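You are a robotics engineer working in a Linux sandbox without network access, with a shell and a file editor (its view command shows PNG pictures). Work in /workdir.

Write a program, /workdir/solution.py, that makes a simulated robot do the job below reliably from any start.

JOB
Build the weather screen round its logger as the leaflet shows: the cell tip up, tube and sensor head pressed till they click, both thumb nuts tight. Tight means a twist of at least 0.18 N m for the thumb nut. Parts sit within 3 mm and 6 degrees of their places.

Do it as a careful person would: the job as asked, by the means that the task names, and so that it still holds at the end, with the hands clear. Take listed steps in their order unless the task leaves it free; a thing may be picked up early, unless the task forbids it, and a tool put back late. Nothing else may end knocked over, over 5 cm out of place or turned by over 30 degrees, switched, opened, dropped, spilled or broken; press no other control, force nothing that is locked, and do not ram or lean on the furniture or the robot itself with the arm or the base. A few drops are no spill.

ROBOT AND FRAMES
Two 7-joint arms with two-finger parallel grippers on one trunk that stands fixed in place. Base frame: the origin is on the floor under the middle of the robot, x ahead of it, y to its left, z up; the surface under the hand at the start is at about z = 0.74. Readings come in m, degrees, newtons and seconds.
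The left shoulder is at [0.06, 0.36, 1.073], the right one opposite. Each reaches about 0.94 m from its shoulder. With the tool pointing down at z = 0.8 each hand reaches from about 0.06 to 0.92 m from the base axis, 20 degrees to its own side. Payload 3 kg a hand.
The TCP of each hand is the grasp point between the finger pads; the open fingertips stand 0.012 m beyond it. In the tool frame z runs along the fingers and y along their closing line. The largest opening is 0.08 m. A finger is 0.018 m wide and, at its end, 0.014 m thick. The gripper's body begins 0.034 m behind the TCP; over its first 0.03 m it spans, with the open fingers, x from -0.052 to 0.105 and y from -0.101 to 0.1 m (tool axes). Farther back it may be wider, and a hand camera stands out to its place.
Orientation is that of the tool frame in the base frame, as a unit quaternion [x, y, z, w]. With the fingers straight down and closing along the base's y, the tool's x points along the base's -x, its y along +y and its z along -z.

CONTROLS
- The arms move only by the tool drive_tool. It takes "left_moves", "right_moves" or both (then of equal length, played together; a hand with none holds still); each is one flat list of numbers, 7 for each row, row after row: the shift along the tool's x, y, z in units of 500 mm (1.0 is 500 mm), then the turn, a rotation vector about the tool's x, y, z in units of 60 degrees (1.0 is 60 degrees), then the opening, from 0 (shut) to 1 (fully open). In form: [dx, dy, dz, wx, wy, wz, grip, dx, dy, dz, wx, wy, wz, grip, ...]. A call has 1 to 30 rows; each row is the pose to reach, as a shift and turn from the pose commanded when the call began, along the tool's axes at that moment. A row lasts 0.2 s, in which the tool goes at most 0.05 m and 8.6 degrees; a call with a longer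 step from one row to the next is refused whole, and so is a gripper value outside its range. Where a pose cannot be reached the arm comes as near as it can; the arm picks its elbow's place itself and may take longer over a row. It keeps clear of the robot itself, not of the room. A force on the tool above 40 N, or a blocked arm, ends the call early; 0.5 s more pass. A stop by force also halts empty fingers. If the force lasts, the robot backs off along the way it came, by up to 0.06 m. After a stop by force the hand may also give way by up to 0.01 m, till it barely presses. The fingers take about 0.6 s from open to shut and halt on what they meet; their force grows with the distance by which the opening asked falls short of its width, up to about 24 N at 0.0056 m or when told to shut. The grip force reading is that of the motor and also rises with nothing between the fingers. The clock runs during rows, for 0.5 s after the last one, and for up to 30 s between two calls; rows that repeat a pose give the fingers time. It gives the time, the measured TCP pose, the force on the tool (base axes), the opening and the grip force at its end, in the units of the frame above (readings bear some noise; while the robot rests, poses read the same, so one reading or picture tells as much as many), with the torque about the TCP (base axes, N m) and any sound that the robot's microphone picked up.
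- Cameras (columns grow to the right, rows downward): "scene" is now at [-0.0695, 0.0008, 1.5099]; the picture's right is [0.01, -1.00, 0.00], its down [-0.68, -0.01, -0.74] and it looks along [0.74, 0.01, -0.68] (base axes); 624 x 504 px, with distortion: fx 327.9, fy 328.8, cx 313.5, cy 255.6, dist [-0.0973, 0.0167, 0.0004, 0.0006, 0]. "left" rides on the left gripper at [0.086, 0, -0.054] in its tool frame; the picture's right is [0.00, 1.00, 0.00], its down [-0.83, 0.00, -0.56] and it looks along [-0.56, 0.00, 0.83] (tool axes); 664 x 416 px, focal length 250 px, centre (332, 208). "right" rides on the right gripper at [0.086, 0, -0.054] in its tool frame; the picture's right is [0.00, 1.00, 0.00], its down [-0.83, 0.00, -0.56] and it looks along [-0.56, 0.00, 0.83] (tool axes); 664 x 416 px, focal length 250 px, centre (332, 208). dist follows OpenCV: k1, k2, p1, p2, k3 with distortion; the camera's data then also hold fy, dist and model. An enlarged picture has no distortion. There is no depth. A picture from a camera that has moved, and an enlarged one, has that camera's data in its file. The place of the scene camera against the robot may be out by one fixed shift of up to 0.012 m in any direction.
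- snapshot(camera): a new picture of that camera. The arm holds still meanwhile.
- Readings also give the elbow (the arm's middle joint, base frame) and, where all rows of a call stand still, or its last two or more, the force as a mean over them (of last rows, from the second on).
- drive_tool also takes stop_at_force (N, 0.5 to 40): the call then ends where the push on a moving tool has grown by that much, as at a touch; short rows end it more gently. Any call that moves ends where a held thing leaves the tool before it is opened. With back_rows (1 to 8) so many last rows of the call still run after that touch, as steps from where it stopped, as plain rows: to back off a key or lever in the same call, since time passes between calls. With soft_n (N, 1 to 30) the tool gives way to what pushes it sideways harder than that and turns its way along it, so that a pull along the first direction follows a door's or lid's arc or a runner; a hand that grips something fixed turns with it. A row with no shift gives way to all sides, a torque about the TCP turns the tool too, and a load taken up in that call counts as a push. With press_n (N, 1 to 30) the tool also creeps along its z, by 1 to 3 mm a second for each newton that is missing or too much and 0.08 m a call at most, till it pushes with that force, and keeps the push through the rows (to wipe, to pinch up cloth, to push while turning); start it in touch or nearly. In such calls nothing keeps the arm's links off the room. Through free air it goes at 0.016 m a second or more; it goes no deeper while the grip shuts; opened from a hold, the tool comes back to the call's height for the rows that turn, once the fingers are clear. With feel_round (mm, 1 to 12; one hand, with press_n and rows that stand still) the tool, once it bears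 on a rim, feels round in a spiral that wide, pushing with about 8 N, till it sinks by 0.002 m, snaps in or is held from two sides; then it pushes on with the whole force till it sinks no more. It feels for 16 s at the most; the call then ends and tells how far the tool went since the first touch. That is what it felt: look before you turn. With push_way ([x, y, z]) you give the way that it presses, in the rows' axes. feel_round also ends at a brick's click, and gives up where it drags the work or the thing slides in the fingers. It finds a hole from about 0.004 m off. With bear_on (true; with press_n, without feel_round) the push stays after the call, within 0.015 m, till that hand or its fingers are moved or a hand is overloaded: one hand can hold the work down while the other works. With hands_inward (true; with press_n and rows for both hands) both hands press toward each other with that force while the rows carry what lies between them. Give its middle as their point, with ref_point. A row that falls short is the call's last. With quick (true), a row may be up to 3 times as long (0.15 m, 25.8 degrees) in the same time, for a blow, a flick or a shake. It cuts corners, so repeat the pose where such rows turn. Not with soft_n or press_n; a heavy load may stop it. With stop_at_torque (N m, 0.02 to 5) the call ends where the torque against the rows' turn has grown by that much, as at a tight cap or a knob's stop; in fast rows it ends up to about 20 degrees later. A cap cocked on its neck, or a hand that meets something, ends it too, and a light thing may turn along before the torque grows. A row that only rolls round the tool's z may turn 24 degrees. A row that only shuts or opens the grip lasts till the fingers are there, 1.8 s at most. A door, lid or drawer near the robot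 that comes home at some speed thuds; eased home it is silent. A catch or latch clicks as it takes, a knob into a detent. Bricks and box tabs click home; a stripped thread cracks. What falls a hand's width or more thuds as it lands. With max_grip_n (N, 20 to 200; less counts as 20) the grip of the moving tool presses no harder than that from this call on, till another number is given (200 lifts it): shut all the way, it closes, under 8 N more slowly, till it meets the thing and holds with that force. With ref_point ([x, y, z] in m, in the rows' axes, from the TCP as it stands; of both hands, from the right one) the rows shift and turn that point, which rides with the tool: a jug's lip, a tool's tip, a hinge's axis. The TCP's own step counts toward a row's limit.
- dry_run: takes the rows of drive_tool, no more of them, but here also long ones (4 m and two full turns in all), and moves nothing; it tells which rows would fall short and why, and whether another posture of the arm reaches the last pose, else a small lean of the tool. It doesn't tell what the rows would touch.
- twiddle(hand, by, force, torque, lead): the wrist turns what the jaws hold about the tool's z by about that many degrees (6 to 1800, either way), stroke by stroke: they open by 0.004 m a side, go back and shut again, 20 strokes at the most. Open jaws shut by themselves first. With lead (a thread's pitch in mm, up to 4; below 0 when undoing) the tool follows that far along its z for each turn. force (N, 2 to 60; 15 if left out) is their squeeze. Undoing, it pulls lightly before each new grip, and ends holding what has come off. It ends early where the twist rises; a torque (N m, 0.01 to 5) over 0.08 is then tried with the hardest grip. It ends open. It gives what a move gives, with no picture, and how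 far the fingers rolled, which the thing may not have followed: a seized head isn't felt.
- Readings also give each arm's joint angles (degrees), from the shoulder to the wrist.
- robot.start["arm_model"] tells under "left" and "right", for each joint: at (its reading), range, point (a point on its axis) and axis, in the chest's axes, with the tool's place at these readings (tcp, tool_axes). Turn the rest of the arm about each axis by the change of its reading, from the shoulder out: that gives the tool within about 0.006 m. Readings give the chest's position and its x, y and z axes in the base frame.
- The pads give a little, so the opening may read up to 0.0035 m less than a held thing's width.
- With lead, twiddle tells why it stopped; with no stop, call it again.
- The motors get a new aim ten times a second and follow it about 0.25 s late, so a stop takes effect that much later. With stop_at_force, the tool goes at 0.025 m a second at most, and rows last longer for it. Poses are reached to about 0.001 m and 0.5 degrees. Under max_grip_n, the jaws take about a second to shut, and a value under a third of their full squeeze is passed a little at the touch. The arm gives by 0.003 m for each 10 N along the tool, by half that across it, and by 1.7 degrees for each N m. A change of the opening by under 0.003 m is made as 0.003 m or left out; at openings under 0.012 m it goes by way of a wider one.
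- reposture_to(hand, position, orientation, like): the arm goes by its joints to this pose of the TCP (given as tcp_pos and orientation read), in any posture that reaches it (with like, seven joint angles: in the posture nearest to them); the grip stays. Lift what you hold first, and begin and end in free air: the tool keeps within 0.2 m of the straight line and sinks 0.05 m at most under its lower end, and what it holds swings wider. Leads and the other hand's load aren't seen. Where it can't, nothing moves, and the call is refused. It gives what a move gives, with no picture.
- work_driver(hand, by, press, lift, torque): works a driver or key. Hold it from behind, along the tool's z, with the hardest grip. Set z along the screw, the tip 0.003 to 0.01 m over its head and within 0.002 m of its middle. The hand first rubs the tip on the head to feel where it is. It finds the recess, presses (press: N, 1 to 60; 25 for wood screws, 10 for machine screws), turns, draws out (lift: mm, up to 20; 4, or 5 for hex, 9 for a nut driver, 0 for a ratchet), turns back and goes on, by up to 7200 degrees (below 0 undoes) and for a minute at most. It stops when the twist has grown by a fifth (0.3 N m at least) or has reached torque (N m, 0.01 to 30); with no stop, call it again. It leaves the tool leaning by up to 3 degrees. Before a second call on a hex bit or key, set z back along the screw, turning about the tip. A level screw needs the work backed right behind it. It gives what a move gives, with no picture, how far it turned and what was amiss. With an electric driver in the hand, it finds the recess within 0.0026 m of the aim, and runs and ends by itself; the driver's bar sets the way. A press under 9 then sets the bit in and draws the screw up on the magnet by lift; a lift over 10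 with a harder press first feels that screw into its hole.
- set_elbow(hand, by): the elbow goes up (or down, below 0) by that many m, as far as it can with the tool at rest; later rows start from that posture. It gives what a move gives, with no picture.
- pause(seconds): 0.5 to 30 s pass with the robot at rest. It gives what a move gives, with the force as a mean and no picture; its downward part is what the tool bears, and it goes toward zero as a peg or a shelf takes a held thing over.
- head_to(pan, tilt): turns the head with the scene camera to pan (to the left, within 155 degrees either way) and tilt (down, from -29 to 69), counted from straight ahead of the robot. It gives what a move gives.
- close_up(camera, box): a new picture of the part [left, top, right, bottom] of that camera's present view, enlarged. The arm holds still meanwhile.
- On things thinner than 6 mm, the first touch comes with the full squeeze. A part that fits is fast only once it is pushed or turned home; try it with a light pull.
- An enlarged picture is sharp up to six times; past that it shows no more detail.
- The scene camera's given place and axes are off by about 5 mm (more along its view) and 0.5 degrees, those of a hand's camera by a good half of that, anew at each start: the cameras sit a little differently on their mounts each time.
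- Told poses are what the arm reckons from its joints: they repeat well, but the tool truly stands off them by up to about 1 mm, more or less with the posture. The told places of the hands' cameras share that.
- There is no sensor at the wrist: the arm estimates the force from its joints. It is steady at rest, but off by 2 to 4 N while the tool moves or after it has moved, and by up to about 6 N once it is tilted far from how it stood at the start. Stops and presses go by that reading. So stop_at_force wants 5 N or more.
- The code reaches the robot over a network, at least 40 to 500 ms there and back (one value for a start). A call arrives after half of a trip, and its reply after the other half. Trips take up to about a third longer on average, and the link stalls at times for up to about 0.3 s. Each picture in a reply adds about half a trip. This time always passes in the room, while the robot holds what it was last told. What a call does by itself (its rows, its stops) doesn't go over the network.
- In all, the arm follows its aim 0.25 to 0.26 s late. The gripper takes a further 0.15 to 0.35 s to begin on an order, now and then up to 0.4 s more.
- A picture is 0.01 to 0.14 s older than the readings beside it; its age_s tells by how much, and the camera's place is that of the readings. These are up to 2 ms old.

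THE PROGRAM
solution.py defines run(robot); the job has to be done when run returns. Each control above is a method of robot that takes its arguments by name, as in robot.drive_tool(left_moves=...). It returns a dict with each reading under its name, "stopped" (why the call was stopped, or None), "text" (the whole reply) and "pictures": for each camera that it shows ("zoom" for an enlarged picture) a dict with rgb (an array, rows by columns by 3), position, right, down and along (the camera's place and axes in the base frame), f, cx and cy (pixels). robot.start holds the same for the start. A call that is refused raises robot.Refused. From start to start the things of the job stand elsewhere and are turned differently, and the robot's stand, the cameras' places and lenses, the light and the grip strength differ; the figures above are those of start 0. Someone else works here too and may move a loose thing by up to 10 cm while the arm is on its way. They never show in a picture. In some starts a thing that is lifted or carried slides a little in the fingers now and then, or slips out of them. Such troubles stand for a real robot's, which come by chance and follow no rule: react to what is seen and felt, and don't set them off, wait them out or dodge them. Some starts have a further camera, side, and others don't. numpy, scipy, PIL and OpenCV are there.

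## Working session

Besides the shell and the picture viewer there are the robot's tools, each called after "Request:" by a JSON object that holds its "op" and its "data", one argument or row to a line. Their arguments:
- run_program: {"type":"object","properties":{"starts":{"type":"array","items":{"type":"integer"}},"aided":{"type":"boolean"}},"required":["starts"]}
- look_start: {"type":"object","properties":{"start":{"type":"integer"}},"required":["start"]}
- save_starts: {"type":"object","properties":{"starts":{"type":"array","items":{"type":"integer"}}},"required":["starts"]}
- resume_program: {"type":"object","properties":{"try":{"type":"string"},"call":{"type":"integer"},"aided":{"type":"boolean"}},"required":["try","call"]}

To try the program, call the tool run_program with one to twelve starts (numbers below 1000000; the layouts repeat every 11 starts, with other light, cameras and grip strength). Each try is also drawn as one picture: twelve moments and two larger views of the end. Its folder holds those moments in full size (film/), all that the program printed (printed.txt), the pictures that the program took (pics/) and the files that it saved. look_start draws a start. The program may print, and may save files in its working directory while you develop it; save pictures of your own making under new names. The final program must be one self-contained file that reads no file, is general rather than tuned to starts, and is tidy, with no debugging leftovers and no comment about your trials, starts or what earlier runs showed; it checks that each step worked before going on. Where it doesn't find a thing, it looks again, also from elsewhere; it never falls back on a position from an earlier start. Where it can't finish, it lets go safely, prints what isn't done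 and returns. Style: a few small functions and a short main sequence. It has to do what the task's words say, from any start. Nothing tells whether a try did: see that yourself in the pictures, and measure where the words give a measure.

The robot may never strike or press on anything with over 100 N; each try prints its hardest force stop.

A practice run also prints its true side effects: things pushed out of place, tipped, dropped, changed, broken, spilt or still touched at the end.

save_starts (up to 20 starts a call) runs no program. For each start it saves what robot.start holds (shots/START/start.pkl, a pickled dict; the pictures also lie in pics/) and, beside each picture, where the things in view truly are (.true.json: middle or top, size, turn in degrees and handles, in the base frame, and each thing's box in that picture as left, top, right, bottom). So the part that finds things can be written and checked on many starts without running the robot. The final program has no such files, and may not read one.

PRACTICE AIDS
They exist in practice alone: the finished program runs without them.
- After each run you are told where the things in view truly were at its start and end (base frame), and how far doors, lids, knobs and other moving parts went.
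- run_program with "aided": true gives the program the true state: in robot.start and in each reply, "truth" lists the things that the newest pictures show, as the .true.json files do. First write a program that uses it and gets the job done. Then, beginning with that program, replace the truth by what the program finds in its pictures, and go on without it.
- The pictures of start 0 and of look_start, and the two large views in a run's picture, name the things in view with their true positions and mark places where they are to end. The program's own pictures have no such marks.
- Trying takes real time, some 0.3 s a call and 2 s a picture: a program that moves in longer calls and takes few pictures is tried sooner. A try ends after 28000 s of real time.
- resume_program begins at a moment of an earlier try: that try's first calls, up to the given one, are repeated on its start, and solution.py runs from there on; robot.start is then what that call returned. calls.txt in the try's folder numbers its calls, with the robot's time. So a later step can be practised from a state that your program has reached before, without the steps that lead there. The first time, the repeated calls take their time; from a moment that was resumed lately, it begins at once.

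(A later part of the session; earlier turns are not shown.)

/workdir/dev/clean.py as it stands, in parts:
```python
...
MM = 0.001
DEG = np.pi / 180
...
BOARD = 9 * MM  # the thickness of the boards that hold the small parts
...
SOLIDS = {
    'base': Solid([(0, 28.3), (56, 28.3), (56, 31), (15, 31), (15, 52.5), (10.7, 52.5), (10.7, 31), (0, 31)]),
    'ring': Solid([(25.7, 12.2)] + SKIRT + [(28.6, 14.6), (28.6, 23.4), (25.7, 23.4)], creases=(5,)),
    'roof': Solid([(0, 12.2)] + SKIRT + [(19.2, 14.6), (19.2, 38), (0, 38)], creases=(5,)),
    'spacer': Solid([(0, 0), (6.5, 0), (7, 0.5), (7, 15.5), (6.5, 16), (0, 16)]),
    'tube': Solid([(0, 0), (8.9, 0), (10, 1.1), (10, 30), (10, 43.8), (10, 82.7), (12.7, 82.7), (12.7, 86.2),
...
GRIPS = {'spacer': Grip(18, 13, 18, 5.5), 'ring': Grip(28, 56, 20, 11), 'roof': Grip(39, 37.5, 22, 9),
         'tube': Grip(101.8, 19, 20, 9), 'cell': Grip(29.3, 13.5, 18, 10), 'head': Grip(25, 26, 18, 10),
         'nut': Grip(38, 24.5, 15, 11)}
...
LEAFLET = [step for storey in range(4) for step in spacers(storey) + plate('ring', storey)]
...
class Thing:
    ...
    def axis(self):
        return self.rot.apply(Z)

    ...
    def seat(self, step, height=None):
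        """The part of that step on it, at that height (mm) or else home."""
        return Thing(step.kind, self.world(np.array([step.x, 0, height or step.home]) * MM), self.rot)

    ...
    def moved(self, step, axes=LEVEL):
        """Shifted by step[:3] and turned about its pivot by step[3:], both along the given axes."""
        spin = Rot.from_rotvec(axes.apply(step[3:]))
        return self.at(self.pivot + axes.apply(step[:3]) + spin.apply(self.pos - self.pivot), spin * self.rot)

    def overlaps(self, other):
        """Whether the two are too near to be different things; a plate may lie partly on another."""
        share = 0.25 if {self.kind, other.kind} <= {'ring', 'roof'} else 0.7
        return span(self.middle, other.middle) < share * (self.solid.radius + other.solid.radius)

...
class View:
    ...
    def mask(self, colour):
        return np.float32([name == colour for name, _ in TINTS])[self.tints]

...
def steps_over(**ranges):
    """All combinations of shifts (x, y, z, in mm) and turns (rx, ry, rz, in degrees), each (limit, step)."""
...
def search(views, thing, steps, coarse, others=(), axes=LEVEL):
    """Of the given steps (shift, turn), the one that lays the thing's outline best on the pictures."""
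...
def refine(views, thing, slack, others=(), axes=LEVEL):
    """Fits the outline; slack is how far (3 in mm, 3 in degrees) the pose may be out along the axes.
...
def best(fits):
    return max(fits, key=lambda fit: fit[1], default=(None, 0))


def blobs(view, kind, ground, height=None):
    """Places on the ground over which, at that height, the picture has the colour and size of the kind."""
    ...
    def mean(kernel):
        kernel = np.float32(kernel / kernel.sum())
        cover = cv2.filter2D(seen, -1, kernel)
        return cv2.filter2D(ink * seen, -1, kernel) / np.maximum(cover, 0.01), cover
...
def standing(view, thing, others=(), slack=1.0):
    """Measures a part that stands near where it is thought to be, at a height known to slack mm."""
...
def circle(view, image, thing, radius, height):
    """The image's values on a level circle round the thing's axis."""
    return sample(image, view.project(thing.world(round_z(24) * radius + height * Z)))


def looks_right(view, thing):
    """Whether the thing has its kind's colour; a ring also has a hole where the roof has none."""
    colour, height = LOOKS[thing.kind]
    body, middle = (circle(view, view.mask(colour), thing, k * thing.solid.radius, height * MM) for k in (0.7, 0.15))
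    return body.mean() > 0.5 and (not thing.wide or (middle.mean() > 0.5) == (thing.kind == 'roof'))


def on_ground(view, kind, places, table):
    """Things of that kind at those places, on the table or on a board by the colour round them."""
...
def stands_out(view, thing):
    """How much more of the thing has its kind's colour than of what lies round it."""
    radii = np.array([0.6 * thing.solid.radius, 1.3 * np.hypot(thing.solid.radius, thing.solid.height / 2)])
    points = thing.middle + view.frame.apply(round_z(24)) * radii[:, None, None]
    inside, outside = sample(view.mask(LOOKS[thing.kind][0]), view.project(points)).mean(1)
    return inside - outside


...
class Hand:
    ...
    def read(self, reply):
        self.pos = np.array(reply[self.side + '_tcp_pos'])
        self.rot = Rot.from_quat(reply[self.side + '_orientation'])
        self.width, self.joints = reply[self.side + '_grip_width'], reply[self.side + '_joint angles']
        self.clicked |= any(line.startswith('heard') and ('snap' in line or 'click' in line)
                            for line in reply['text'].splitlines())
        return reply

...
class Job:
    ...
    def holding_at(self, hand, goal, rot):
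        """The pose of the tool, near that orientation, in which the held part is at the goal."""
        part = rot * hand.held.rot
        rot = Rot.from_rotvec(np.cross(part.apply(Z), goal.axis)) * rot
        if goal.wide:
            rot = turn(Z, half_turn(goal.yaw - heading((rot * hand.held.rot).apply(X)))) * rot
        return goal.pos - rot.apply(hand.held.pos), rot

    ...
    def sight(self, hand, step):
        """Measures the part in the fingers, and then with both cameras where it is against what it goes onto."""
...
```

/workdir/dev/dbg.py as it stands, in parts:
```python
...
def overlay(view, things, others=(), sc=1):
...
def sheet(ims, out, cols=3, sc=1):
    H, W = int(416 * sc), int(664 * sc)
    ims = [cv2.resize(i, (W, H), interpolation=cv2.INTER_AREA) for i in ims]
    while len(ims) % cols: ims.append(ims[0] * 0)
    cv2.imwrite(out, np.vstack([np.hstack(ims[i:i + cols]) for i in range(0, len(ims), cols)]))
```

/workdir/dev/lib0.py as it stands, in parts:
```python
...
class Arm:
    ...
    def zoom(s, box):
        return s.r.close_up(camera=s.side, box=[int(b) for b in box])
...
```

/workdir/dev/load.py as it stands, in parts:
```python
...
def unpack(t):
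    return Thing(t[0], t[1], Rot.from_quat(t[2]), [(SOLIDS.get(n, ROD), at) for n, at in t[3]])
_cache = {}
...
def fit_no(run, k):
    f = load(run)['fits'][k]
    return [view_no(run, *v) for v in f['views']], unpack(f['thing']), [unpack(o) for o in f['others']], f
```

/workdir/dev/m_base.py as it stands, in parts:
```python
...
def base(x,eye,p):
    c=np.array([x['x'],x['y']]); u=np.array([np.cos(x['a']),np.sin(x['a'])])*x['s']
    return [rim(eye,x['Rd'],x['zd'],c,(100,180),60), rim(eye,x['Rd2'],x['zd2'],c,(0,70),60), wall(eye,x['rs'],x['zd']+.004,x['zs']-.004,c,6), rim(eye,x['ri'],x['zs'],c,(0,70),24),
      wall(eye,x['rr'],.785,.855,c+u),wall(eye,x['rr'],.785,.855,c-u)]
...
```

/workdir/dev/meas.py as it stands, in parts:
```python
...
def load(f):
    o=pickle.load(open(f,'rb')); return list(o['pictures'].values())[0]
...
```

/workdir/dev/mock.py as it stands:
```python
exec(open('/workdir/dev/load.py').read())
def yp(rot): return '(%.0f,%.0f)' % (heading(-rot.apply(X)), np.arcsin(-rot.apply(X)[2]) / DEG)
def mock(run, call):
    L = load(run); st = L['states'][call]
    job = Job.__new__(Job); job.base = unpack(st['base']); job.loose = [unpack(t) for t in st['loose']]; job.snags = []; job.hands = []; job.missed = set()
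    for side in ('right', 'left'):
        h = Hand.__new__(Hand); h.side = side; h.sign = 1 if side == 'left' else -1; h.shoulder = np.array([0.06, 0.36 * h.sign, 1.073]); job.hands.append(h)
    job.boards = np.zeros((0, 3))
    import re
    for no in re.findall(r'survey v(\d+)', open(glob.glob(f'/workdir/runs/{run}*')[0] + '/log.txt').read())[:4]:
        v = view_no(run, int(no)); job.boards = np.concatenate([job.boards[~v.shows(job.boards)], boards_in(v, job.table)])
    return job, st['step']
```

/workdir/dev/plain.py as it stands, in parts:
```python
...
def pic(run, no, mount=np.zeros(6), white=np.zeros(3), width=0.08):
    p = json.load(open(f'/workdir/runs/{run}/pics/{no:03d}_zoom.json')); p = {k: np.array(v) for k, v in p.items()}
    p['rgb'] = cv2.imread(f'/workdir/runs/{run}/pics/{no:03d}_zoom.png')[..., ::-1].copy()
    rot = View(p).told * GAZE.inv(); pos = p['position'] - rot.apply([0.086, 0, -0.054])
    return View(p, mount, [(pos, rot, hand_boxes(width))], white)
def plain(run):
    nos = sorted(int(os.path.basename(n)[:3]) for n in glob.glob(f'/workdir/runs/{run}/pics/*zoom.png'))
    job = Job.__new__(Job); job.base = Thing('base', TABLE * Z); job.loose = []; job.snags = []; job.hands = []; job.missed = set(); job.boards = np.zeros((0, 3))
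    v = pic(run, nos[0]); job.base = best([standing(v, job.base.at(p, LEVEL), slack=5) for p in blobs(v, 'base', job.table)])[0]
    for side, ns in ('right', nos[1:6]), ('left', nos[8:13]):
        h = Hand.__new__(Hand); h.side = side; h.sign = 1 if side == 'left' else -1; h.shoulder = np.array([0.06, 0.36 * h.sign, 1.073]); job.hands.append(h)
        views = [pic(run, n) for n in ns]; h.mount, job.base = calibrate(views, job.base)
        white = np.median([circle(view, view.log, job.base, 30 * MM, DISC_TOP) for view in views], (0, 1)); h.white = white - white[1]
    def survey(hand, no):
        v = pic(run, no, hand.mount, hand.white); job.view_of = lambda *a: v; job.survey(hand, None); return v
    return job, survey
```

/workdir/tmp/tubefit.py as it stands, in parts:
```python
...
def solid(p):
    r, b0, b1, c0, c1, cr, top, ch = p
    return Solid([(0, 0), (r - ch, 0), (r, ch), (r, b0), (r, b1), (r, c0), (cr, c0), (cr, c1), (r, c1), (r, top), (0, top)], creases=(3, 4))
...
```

View /workdir/tmp/a.png

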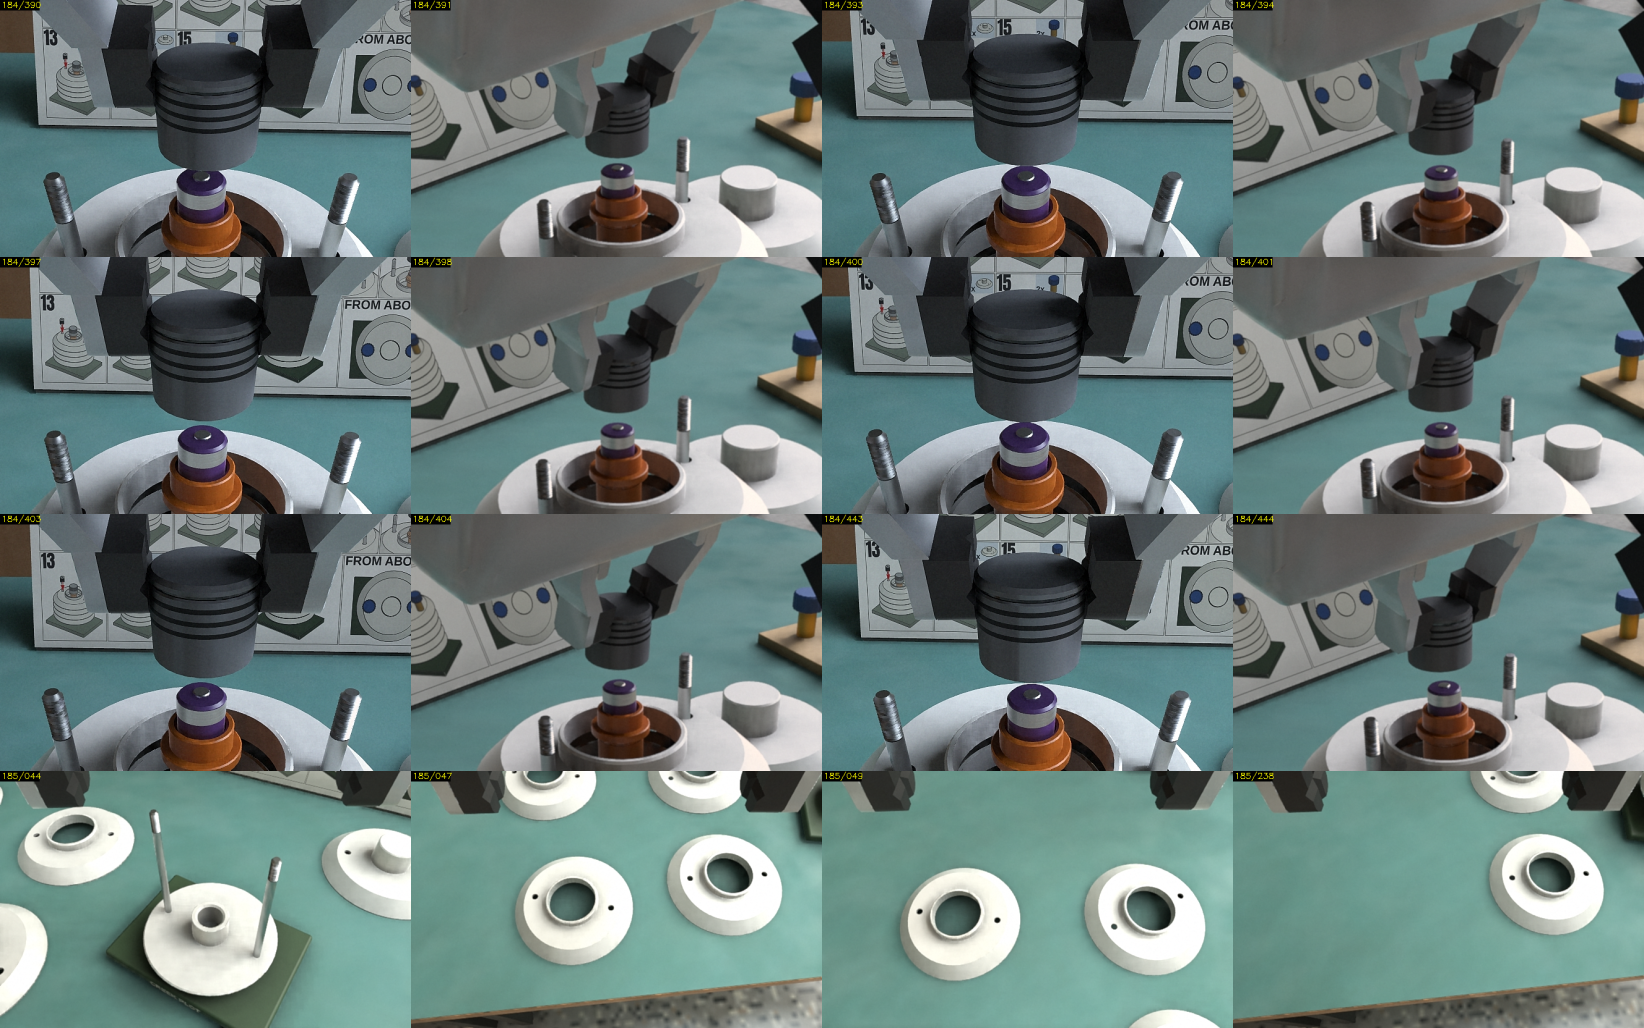

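```bash
cd /workdir && cat > tmp/t31.py <<'E'
exec(open('/workdir/dev/plain.py').read())
run='061_start185'
job, survey = plain(run)
L = job.hands[1]
print(L.white, job.base.pos*1000)
ims=[]
for no in 47, 49, 238, 316:
    v = pic(run, no, L.mount, L.white)
    places = blobs(v, 'ring', job.table + BOARD/2)
    print(no, places*1000)
    things = list(on_ground(v, 'ring', places, job.table))
    for t in things:
        s, q = standing(v, t, [job.base])
        print('   ', s.pos*1000, round(q,2), looks_right(v, s), circle(v, v.mask('white'), s, 0.7*s.solid.radius, 0.013).mean(), circle(v, v.mask('white'), s, 0.15*s.solid.radius, 0.013).mean())
    pal = np.uint8([(60,60,60),(140,140,140),(200,0,200),(255,0,0),(0,128,255),(255,255,255),(120,180,220),(90,140,0)])
    ims += [cv2.rotate(pal[v.tints], cv2.ROTATE_180)]
sheet(ims, '/workdir/tmp/a.png', 2, 0.7)
E
python tmp/t31.py
```

```text
[-0.  0. -0.] [754.  -26.1 740. ]
47 [[656.5 341.6 744.5]
 [670.  165.8 744.5]]
    [656.8 350.5 740.1] 0.8 True 1.0 0.0
    [671.5 171.7 740.1] 0.58 True 0.97265625 0.0
49 [[841.4 368.7 744.5]
 [841.4 165.9 744.5]]
    [850.3 378.2 740. ] 0.81 True 1.0 0.0
    [840.1 170.4 740.1] 0.58 True 0.9770508 0.0
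238 [[671.8 165.3 744.5]]
    [671.5 171.4 740.3] 0.63 True 0.99348956 0.0
316 [[839.9 167.1 744.5]]
    [840.  170.2 740.1] 0.66 True 0.9925537 0.0
```

View /workdir/tmp/a.png

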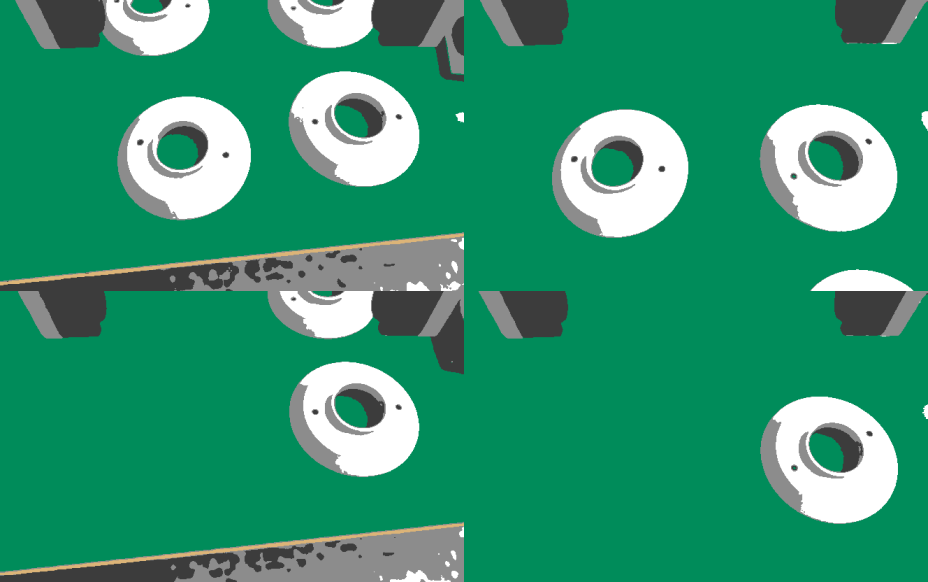

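```bash
cd /workdir && nproc && cat > tmp/t32.py <<'E'
exec(open('/workdir/dev/plain.py').read())
from multiprocessing import Pool
cv2.setNumThreads(0)
def one(run):
    try:
        nos = sorted(int(os.path.basename(n)[:3]) for n in glob.glob(f'/workdir/runs/{run}/pics/*zoom.png'))
        job, survey = plain(run)
        out = []
        for h, ns in zip(job.hands, (nos[6:8], nos[13:15])):
            for no in ns:
                v = pic(run, no, h.mount, h.white)
                for kind in GRIPS:
                    for t in on_ground(v, kind, blobs(v, kind, job.table + BOARD/2)[:30], job.table):
                        s, q = standing(v, t, [job.base])
                        if q > 0.25: out.append((run, no, kind, s.pos*1000, q, bool(looks_right(v, s)), float(stands_out(v, s)), s.overlaps(job.base)))
        return out
    except Exception as e:
        print(run, repr(e)); return []
runs = [os.path.basename(d) for p in sys.argv[1:] for d in sorted(glob.glob(f'/workdir/runs/{p}_start*'))]
with Pool(4) as p: res = sum(p.map(one, runs), [])
pickle.dump(res, open('/workdir/tmp/cands.pkl', 'wb')); print(len(runs), len(res))
E
ls runs | cut -c1-3 | uniq -c | tail -22 | tr '\n' ' '; time OMP_NUM_THREADS=1 OPENBLAS_NUM_THREADS=1 timeout 560 python tmp/t32.py 061 060 057
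```

```text
2
      3 040       2 041       2 042       2 043      12 044       4 045      12 046       1 047       2 048       2 049      12 050      12 051      12 052      12 053       1 054       1 055       8 056      12 057       1 058       6 059      12 060      12 061 36 2252
real	4m5.046s
user	7m23.667s
sys	0m34.859s
```

```bash
cd /workdir && cat > tmp/t33.py <<'E'
exec(open('/workdir/dev/plain.py').read())
run=sys.argv[1]; k=int(sys.argv[2]); nos=[int(n) for n in sys.argv[3:]]
job, survey = plain(run)
for s in LEAFLET[:k]: job.base.pieces.append((SOLIDS[s.kind], np.array([s.x,0,s.home])*MM))
step = LEAFLET[k]; print(step)
R, L = job.hands if step.kind != 'ring' else job.hands[::-1]
w = GRIPS[step.kind].width*MM
ims=[]
for i, no in enumerate(nos):
    a, b = pic(run, no, R.mount, R.white, w), pic(run, no+1, L.mount, L.white)
    a.hands = b.hands = a.hands + b.hands
    R.pos, R.rot = a.hands[0][:2]
    if i == 0: R.part = job.base.seat(step, 148.5)
    before = R.part
    fits = [(before, 0), (search([a], before, steps_over(x=(8, 1), z=(8, 1), ry=(20, 2.5)), 1, [job.base], R.rot), 0)]
    for _ in range(2): fits = [refine([a], g, [2, 1.5, 2, 0.7, 3, 0.7], [job.base], R.rot) for g, _ in fits]
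    for t, q in fits: print(no, 'fit', R.rot.inv().apply(t.pos - R.pos)*1000, R.rot.inv().apply(t.axis)[:2]/DEG, round(q,2))
    vs = iter([a, b]); job.look = lambda *x: next(vs)
    job.sight(R, step)
    pos, rot = job.holding_at(R, job.base.seat(step, 148.5), R.rot)
    print(no, ' -> held', R.held.pos*1000, R.held.axis[:2]/DEG, 'move', (pos-R.pos)*1000, (rot*R.rot.inv()).as_rotvec()/DEG, 'pitch', np.arccos(-R.rot.apply(Z)[2])/DEG)
    ims += [overlay(a, [R.part], [job.base]), overlay(b, [R.part], [job.base])]
sheet(ims, '/workdir/tmp/a.png', 4, 0.7)
E
python tmp/t33.py 061_start184 14 390 393 397 400 403
```

```text
Step(kind='head', x=0, mouth=135.3, leave=117.5, home=117.5)
390 fit [ 6.8  0.4 24.3] [-17.1  -0.3] 0.79
390 fit [ 6.2  0.4 25. ] [-14.1  -0.1] 0.98
390  -> held [ 6.2 -0.8 26.8] [-14.1  -0.1] move [-1.2  1.3  2.9] [0.3 0.9 0. ] pitch 15.220664108233171
393 fit [ 5.8  0.4 25.3] [-9.2 -0.1] 0.64
393 fit [ 6.1  0.4 25.1] [-14.1  -0.1] 0.98
393  -> held [ 6.3 -0.7 26.7] [-14.1  -0.1] move [ 0.4 -0.3 -0.4] [-0.2 -0.1  0. ] pitch 14.23200219337879
397 fit [ 6.1  0.4 25.2] [-9.5  0.1] 0.68
397 fit [ 6.7  0.4 24.4] [-17.2  -0.2] 0.74
397  -> held [ 6.6 -0.7 26.7] [-17.2  -0.2] move [-0.1 -0.4 -0.3] [ 0.4  0.1 -0. ] pitch 17.636723411918304
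400 fit [ 6.1  0.4 25. ] [-14.1  -0.1] 0.97
400 fit [ 6.1  0.4 25. ] [-14.1  -0.1] 0.97
400  -> held [ 6.3 -0.9 26.7] [-14.1  -0.1] move [-0.2  0.  -0. ] [-0. -0. -0.] pitch 14.241226972054958
403 fit [ 6.   0.4 25.2] [-9.5  0.1] 0.66
403 fit [ 6.7  0.4 24.5] [-17.2  -0.1] 0.74
403  -> held [ 7.2 -0.7 26.3] [-17.2  -0.1] move [-0.2  0.3 -0. ] [0.  0.3 0. ] pitch 17.704079609135576
```

```bash
cd /workdir && cat > tmp/t34.py <<'E'
import pickle, numpy as np, collections
np.set_printoptions(precision=2, suppress=True, linewidth=220)
res = pickle.load(open('/workdir/tmp/cands.pkl','rb'))
lay = lambda r: int(r[0].split('start')[1]) % 11
for kind in 'ring roof spacer tube cell head nut'.split():
    rs = [r for r in res if r[2] == kind and r[5] and not r[7] and (kind not in ('spacer','head') or r[6] > 0.45)]
    good = [r for r in rs if r[4] > 0.7]
    true = [any(lay(g) == lay(r) and np.linalg.norm(g[3][:2]-r[3][:2]) < 6 for g in good) for r in rs]
    print(kind, 'true lowest', np.sort([r[4] for r, t in zip(rs, true) if t])[:16], 'n', sum(true))
    for r in sorted([r for r, t in zip(rs, true) if not t], key=lambda r: -r[4])[:6]: print('     other', r[0], r[1], r[3], round(r[4],2), round(r[6],2))
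E
python tmp/t34.py; grep -n "fits'\]\|'fits'" -r dev/*.py | head; cat dev/x_dev.py 2>/dev/null | head -60; ls dev
```

```text
ring true lowest [0.58 0.58 0.72 0.73 0.73 0.74 0.76 0.76 0.76 0.77 0.78 0.78 0.79 0.79 0.79 0.79] n 143
     other 057_start160 53 [661.55 157.66 738.41] 0.47 0.75
     other 057_start160 53 [839.09 168.3  737.23] 0.47 0.77
     other 057_start160 56 [837.78 161.22 738.7 ] 0.39 0.29
     other 061_start177 52 [818.14 352.51 740.18] 0.26 0.54
roof true lowest [0.67 0.72 0.73 0.73 0.75 0.76 0.77 0.77 0.77 0.78 0.79 0.79 0.8  0.8  0.8  0.8 ] n 49
     other 057_start160 56 [815.42 353.06 739.8 ] 0.45 0.48
     other 057_start155 50 [804.68 351.99 740.1 ] 0.29 0.48
     other 061_start177 52 [804.37 350.2  740.11] 0.27 0.37
     other 057_start160 53 [819.03 151.3  740.28] 0.25 0.69
spacer true lowest [0.88 0.89 0.92 0.92 0.94 0.95 0.97 0.97 0.97 0.97 0.97 1.   1.   1.   1.   1.  ] n 442
     other 061_start179 29 [ 909.33 -416.6   749.97] 0.68 0.47
     other 061_start180 25 [ 807.59 -412.85  749.11] 0.58 0.58
     other 057_start159 24 [ 792.9  -437.1   749.27] 0.55 0.46
     other 060_start164 50 [985.28 108.68 740.36] 0.55 0.54
     other 061_start185 23 [ 796.31 -467.29  749.03] 0.54 0.46
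     other 061_start186 25 [ 798.64 -419.3   748.82] 0.53 0.58
tube true lowest [0.66 0.67 0.72 0.72 0.72 0.73 0.74 0.74 0.75 0.75 0.76 0.76 0.76 0.76 0.76 0.76] n 36
     other 060_start170 26 [ 880.79 -422.75  748.34] 0.5 0.53
     other 057_start158 27 [ 897.08 -396.62  748.39] 0.5 0.51
     other 061_start181 27 [ 880.58 -422.81  749.05] 0.49 0.53
     other 060_start174 27 [ 883.   -436.37  748.5 ] 0.49 0.47
     other 061_start184 28 [ 865.31 -445.95  748.72] 0.47 0.46
     other 057_start157 28 [ 872.91 -466.62  749.88] 0.46 0.46
cell true lowest [0.66 0.66 0.66 0.66 0.68 0.69 0.7  0.7  0.71 0.71 0.72 0.72 0.72 0.73 0.74 0.75] n 108
head true lowest [0.27 0.64 0.69 0.81 0.83 0.86 0.86 0.86 0.89 0.9  0.9  0.9  0.91 0.91 0.91 0.92] n 91
     other 061_start183 28 [ 964.72 -285.33  739.4 ] 0.43 0.54
     other 061_start179 29 [ 993.85 -316.99  740.65] 0.42 0.54
     other 061_start177 28 [ 979.96 -296.33  740.17] 0.38 0.67
     other 060_start172 27 [ 965.13 -284.59  740.35] 0.34 0.58
     other 057_start157 28 [ 988.66 -319.26  741.34] 0.34 0.67
     other 057_start156 28 [1010.23 -227.61  740.66] 0.31 0.58
nut true lowest [0.37 0.77 0.79 0.83 0.83 0.84 0.84 0.86 0.86 0.86 0.86 0.87 0.88 0.89 0.89 0.9 ] n 82
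dev/load.py:36:    f = load(run)['fits'][k]
dev/t11.py:3:    k = k if load(run_)['fits'][k]['thing'][0] == 'spacer' else k + 2
dev/t12.py:10:    log = load(run_); fits = log['fits']; lines = open(glob.glob(f'/workdir/runs/{run_}*')[0] + '/log.txt').read().split('\n')
dev/t14.py:5:    log = load(run_); fits = log['fits']; lines = open(glob.glob(f'/workdir/runs/{run_}*')[0] + '/log.txt').read().split('\n')
dev/t15.py:6:    for k, f in enumerate(load(run_)['fits']):
dev/t16.py:7:    for k, f in enumerate(log['fits']):
dev/t18.py:11:        hover = [f for f in log['fits'] if f['why'] == 'standing' and f['thing'][0] == kind and f['q'] > 0.7]
dev/t18.py:23:        for k, f in enumerate(log['fits']):
dev/t18b.py:10:        hover = [f for f in log['fits'] if f['why'] == 'standing' and f['thing'][0] == kind and f['q'] > 0.7]
dev/t18b.py:17:            (v,), t, o, _ = fit_no(run_, [x is f for x in log['fits']].index(True)); t = Thing(kind, t.pos)
_resume.py
a_parts.py
b_seeing.py
base_left.pkl
base_right.pkl
brief.py
build.sh
c_hands.py
clean.py
d_job.py
dbg.py
e1.py
e2.py
e3.py
e4.py
e5.py
e5lib.py
e6.py
e7.py
e8.py
e9.py
ed.py
ev.py
fit0.py
last.sh
lib0.py
lib1.py
load.py
m_base.py
m_parts.py
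meas.py
mkresume.py
mock.py
mont.py
p1_vision.py
plain.py
r1.py
r2.py
r3.py
r4.py
r5.py
r6.py
r7.py
r8.py
show.py
survey_data.py
t1.py
t10.py
t11.py
t12.py
t13.py
t14.py
t14b.py
t15.py
t16.py
t17.py
t18.py
t18b.py
t19.py
t2.py
t3.py
t4.py
t5.py
t6.py
t7.py
t8.py
t9.py
v034
v039
v042
v046
v049
v052
v053
v057
v060
x_data.py
x_debug.py
```

```bash
cd /workdir && cat dev/x_debug.py | head -70; cat dev/t15.py; ls runs/*/log.pkl | cut -c6-8 | uniq -c | tr '\n' ' '
```

```text
# ======== dev-only logging
import pickle as _pk, time as _tm, traceback as _tb, sys as _sys, os as _os
_LOG = []; _VIEWS = []; _FITS = []; _T = [0.0]
np.set_printoptions(precision=1, suppress=True, linewidth=200)
def _say(*a):
    _LOG.append(f'{_T[0]:6.1f} ' + ' '.join(str(x) for x in a))
def _desc(t):
    return f'{t.kind} {t.pos * 1000} tilt {t.axis[:2] / DEG} yaw {t.yaw:.1f}'
def _wrap(owner, name, after=None, before=None):
    f = owner[name] if isinstance(owner, dict) else getattr(owner, name)
    def g(*a, **k):
        if before: before(*a, **k)
        r = f(*a, **k)
        if after: after(r, *a, **k)
        return r
    g.__name__ = name
    owner.__setitem__(name, g) if isinstance(owner, dict) else setattr(owner, name, g)
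_N = [0]
def _read(r, hand, reply):
    _T[0] = reply['t']
    extra = [l[:150] for l in reply['text'].split('\n') if l.startswith(('heard', 'stopped', 'fingers rolled', 'felt'))]
    if reply['stopped'] or extra: _say('   #%d' % _N[0], hand.side, hand.pos * 1000, 'w %.1f' % (hand.width * 1000), 'F', reply[hand.side + '_ft_force'], extra or reply['stopped'][:150])
_wrap(Hand, 'read', _read)
def _look(v, job, hand, point, field):
    v.no = len(_VIEWS); pic = dict(v.picture); pic['rgb'] = cv2.imencode('.jpg', pic['rgb'], [cv2.IMWRITE_JPEG_QUALITY, 96, cv2.IMWRITE_JPEG_SAMPLING_FACTOR, cv2.IMWRITE_JPEG_SAMPLING_FACTOR_444])[1]
    _VIEWS.append(dict(side=hand.side, picture=pic, mount=hand.mount.copy(), hands=v.hands, white=hand.white, call=_N[0]))
_wrap(Job, 'look', _look)
def _pack(t):
    names = {id(s): n for n, s in SOLIDS.items()}
    return (t.kind, t.pos.copy(), t.rot.as_quat(), [(names.get(id(s), 'rod'), at) for s, at in t.pieces])
def _refine(r, views, thing, slack, others=(), axes=None):
    f = _sys._getframe(2); names = []
    while f: names.append(f.f_code.co_name); f = f.f_back
    if 'parts_in' in names or 'fallen_in' in names or 'toppled' in names or 'calibrate' in names: return
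    why = [n for n in names if n not in ('g', 'run', '<listcomp>')][0]
    _FITS.append(dict(why=why, views=[(v.no, v.eye.copy(), v.axes.copy()) for v in views], thing=_pack(r[0]), start=_pack(thing), others=[_pack(o) for o in others], q=r[1]))
    _say(f'  fit{len(_FITS) - 1} v{[v.no for v in views]} {why} q={r[1]:.2f}', _desc(r[0]))
_wrap(globals(), 'refine', _refine)
def _toppled(r, view, thing, others):
    if r[1] < 0.55: return
    _FITS.append(dict(why='toppled', views=[(view.no, view.eye.copy(), view.axes.copy())], thing=_pack(r[0]), start=_pack(thing), others=[_pack(o) for o in others], q=r[1]))
    _say(f'  fit{len(_FITS) - 1} v[{view.no}] lying q={r[1]:.2f}', _desc(r[0]), r[0].axis)
_wrap(globals(), 'toppled', _toppled)
_wrap(Job, 'set_down', before=lambda job, hand, pos, rot: _say('  set_down', pos * 1000, _yp(rot), 'axis', (rot * hand.held.rot).apply(Z) * 100))
_wrap(Job, 'calibrate', lambda r, job, hand: _say('calibrated', hand.side, hand.mount * 1000, _desc(job.base), hand.white * 100))
_wrap(Job, 'survey', lambda r, job, hand, spot, *a: _say('survey', f'v{len(_VIEWS) - 1}', hand.side, spot, ' '.join(f'{t.kind}{"" if t.upright else "_"}({t.pos[0]*1000:.0f},{t.pos[1]*1000:.0f},{t.pos[2]*1000:.0f})' for t in job.loose)))
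def _yp(rot): return '(%.0f,%.0f)' % (heading(-rot.apply(X)), np.arcsin(-rot.apply(X)[2]) / DEG)
_wrap(Job, 'plan', lambda r, job, part, step: _say(' plan', _desc(part), r and (r[0].side, _yp(r[1]), r[2] is not None and _yp(r[2]))) if r or len(_LOG) < 3000 else 0)
def _state(job, step):
    _say('STEP', (LEAFLET + TIGHT_NUTS).index(step), step, 'call', _N[0], 'q3', [round(h.joints[2]) for h in job.hands])
    _STATES[_N[0]] = dict(step=(LEAFLET + TIGHT_NUTS).index(step), base=_pack(job.base), loose=[_pack(t) for t in job.loose], hands=[(h.mount, h.white, h.eye, h.gaze, h.opening) for h in job.hands])
_STATES = {}
_wrap(Job, 'fit', before=_state)
_wrap(Job, 'tighten', before=_state)
_B = [None]
_wrap(Job, 'caught', lambda r, job, step: _say('  caught', r and _desc(r)))
_wrap(Job, 'sight', lambda r, job, hand, step: _say('  sight: shift', (hand.part.pos - _B[0].pos) * 1000, 'in base', job.base.local(hand.part.pos) * 1000, 'dyaw %.1f' % half_turn(hand.part.yaw - job.base.yaw), 'w %.1f' % (hand.width * 1000)), lambda job, hand, step: _B.__setitem__(0, hand.part))
_wrap(Hand, 'lower', lambda r, hand, by, *a, **k: _say(f'  lower {by * 1000:.1f} -> {r * 1000:.1f}'))
_wrap(Hand, 'press', lambda r, hand, force, **k: _say('  press', force, k, (hand.pos - _B[0]) * 1000), lambda hand, *a, **k: _B.__setitem__(0, hand.pos))
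_wrap(Job, 'is_home', lambda r, job, step: _say('  height', round((_FITS[-1]['thing'][1][2] - job.base.seat(step, step.home).pos[2]) * 1000, 1), r))
_wrap(Hand, 'unwind', lambda r, hand: _say('  unwound', hand.side, np.array(hand.joints)), lambda hand: _say('  wound', hand.side, np.array(hand.joints)))
_M = []
def _drive(r, hand, pos=None, rot=None, *a, **k):
    if pos is not None and 'stop_at_force' not in k and 'press_n' not in k:
        _M.append((_N[0], (hand.pos - pos) * 1000, 0 * Z if rot is None else (hand.rot * rot.inv()).as_rotvec() / DEG))
_wrap(Hand, 'drive', _drive)
_wrap(Hand, 'move', lambda r, hand, *a, **k: len(_M) > 2 and _say('  slowmove', hand.side, hand.pos * 1000, [f'#{n} {p} {w}' for n, p, w in _M]), lambda *a, **k: _M.clear())
Setback.__init__ = lambda self, *a: _say('SETBACK', *a, 'call', _N[0])
exec(open('/workdir/dev/load.py').read())
for kind in ('head', 'cell', 'nut', 'tube', 'spacer'):
  print(kind)
  n = 0
  for run_ in ('020_start45', '020_start46', '020_start47'):
    for k, f in enumerate(load(run_)['fits']):
        if f['why'] == 'sight' and len(f['views']) == 1 and f['thing'][0] == kind and f['q'] > 0.7 and n < 3:
            (v,), t, o, _ = fit_no(run_, k); n += 1
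            d = t.local(v.eye); d[2] = 0; d = unit(d)
            z = np.arange(-1, t.solid.height / MM + 1.1, 0.5 if kind != 'tube' else 2)
            r = {'head': 13.4, 'cell': 7.25, 'nut': 7.5, 'tube': 10, 'spacer': 7}[kind]
            g = sample(v.image, v.project(t.world(d * r * MM + z[:, None] * MM * Z)))[:, 1]
            print(run_, k, '%.2f' % f['q'], ' '.join(f'{a:g}:{b:.0f}' for a, b in zip(z, g)))
      5 012       1 013       2 015       5 016       1 017       1 018       1 019       1 021       1 022       1 023       1 025       1 026       1 027       1 028       1 029       1 030       1 031       1 032       1 033      12 034       6 035       6 036       2 037       6 038      11 039       3 040       2 041       2 042       2 043      12 044       4 045       1 047       2 048       2 049      12 050      12 052       1 054       8 056       1 058       6 059      12 060 
```

```bash
cd /workdir && cat > tmp/t35.py <<'E'
exec(open('/workdir/dev/load.py').read())
from multiprocessing import Pool
cv2.setNumThreads(0)
def both(view, thing, tool, others):
    slid = search([view], thing, steps_over(x=(8, 1), z=(8, 1), ry=(20, 2.5)), 1, others, tool)
    def fit(g):
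        for _ in range(2): g, q = refine([view], g, [2, 1.5, 2, 0.7, 3, 0.7], others, tool)
        return g, q
    stayed, s0 = fit(thing), fit(slid)
    s1 = best([s0] + [fit(s0[0].moved(step, tool)) for step in steps_over(ry=(4, 8))])
    pick = lambda s: s if s[1] > stayed[1] + 0.05 else stayed
    return pick(s0), pick(s1)
def one(run):
    log = load(run); out = []; rng = np.random.default_rng(1); n = 0; seen = {}
    for k, f in enumerate(log['fits']):
        if f['why'] == 'in_fingers':
            n += 1
            if n % 4 != 1: continue
            kind = f['thing'][0]; seen[kind] = seen.get(kind, 0) + 1
            if seen[kind] > (2 if kind == 'spacer' else 1): continue
            (v,), t, o, _ = fit_no(run, k); start = unpack(f['start'])
            tool = min(v.hands, key=lambda h: np.linalg.norm(h[0] - start.pivot))[1]
            rs = [both(v, start, tool, o)] + [both(v, start.moved(rng.uniform(-1, 1, 6) * [1.5*MM, 1*MM, 2*MM, 0, 4*DEG, 0], tool), tool, o) for _ in range(4 if kind == 'head' else 1)]
            ref = best([r for pair in rs for r in pair])
            out += [(run, kind, ref[1], *[(np.linalg.norm(r[0].axis - ref[0].axis)/DEG, r[1]) for r in pair]) for pair in rs]
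    _cache.clear()
    return out
runs = [os.path.basename(d) for p in sys.argv[1:] for d in sorted(glob.glob(f'/workdir/runs/{p}_start*'))]
with Pool(2) as p: res = sum(p.map(one, runs), [])
for kind in GRIPS:
    rs = [r for r in res if r[1] == kind]
    print(kind, len(rs), 'lowest q', np.round(np.sort([r[2] for r in rs])[:3]*100), 'old', np.sort([r[3][0] for r in rs])[::-1][:10], 'new', np.sort([r[4][0] for r in rs])[::-1][:10])
E
time OMP_NUM_THREADS=1 OPENBLAS_NUM_THREADS=1 timeout 570 python tmp/t35.py 060
```

```text
spacer 48 lowest q [97. 97. 97.] old [0.4 0.4 0.3 0.2 0.2 0.1 0.1 0.1 0.1 0.1] new [0.4 0.4 0.3 0.2 0.2 0.1 0.1 0.1 0.1 0.1]
ring 24 lowest q [67. 67. 67.] old [0. 0. 0. 0. 0. 0. 0. 0. 0. 0.] new [0. 0. 0. 0. 0. 0. 0. 0. 0. 0.]
roof 24 lowest q [70. 70. 70.] old [0. 0. 0. 0. 0. 0. 0. 0. 0. 0.] new [0. 0. 0. 0. 0. 0. 0. 0. 0. 0.]
tube 24 lowest q [90. 90. 91.] old [0. 0. 0. 0. 0. 0. 0. 0. 0. 0.] new [0. 0. 0. 0. 0. 0. 0. 0. 0. 0.]
cell 24 lowest q [88. 88. 94.] old [2.1 1.6 1.4 1.  0.9 0.8 0.8 0.6 0.6 0.5] new [1.6 1.  0.9 0.8 0.8 0.6 0.6 0.5 0.5 0.5]
head 60 lowest q [94. 94. 94.] old [3. 0. 0. 0. 0. 0. 0. 0. 0. 0.] new [0. 0. 0. 0. 0. 0. 0. 0. 0. 0.]
nut 24 lowest q [90. 90. 93.] old [0.1 0.  0.  0.  0.  0.  0.  0.  0.  0. ] new [0.1 0.  0.  0.  0.  0.  0.  0.  0.  0. ]
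real	0m34.374s
user	1m5.468s
sys	0m1.829s
```

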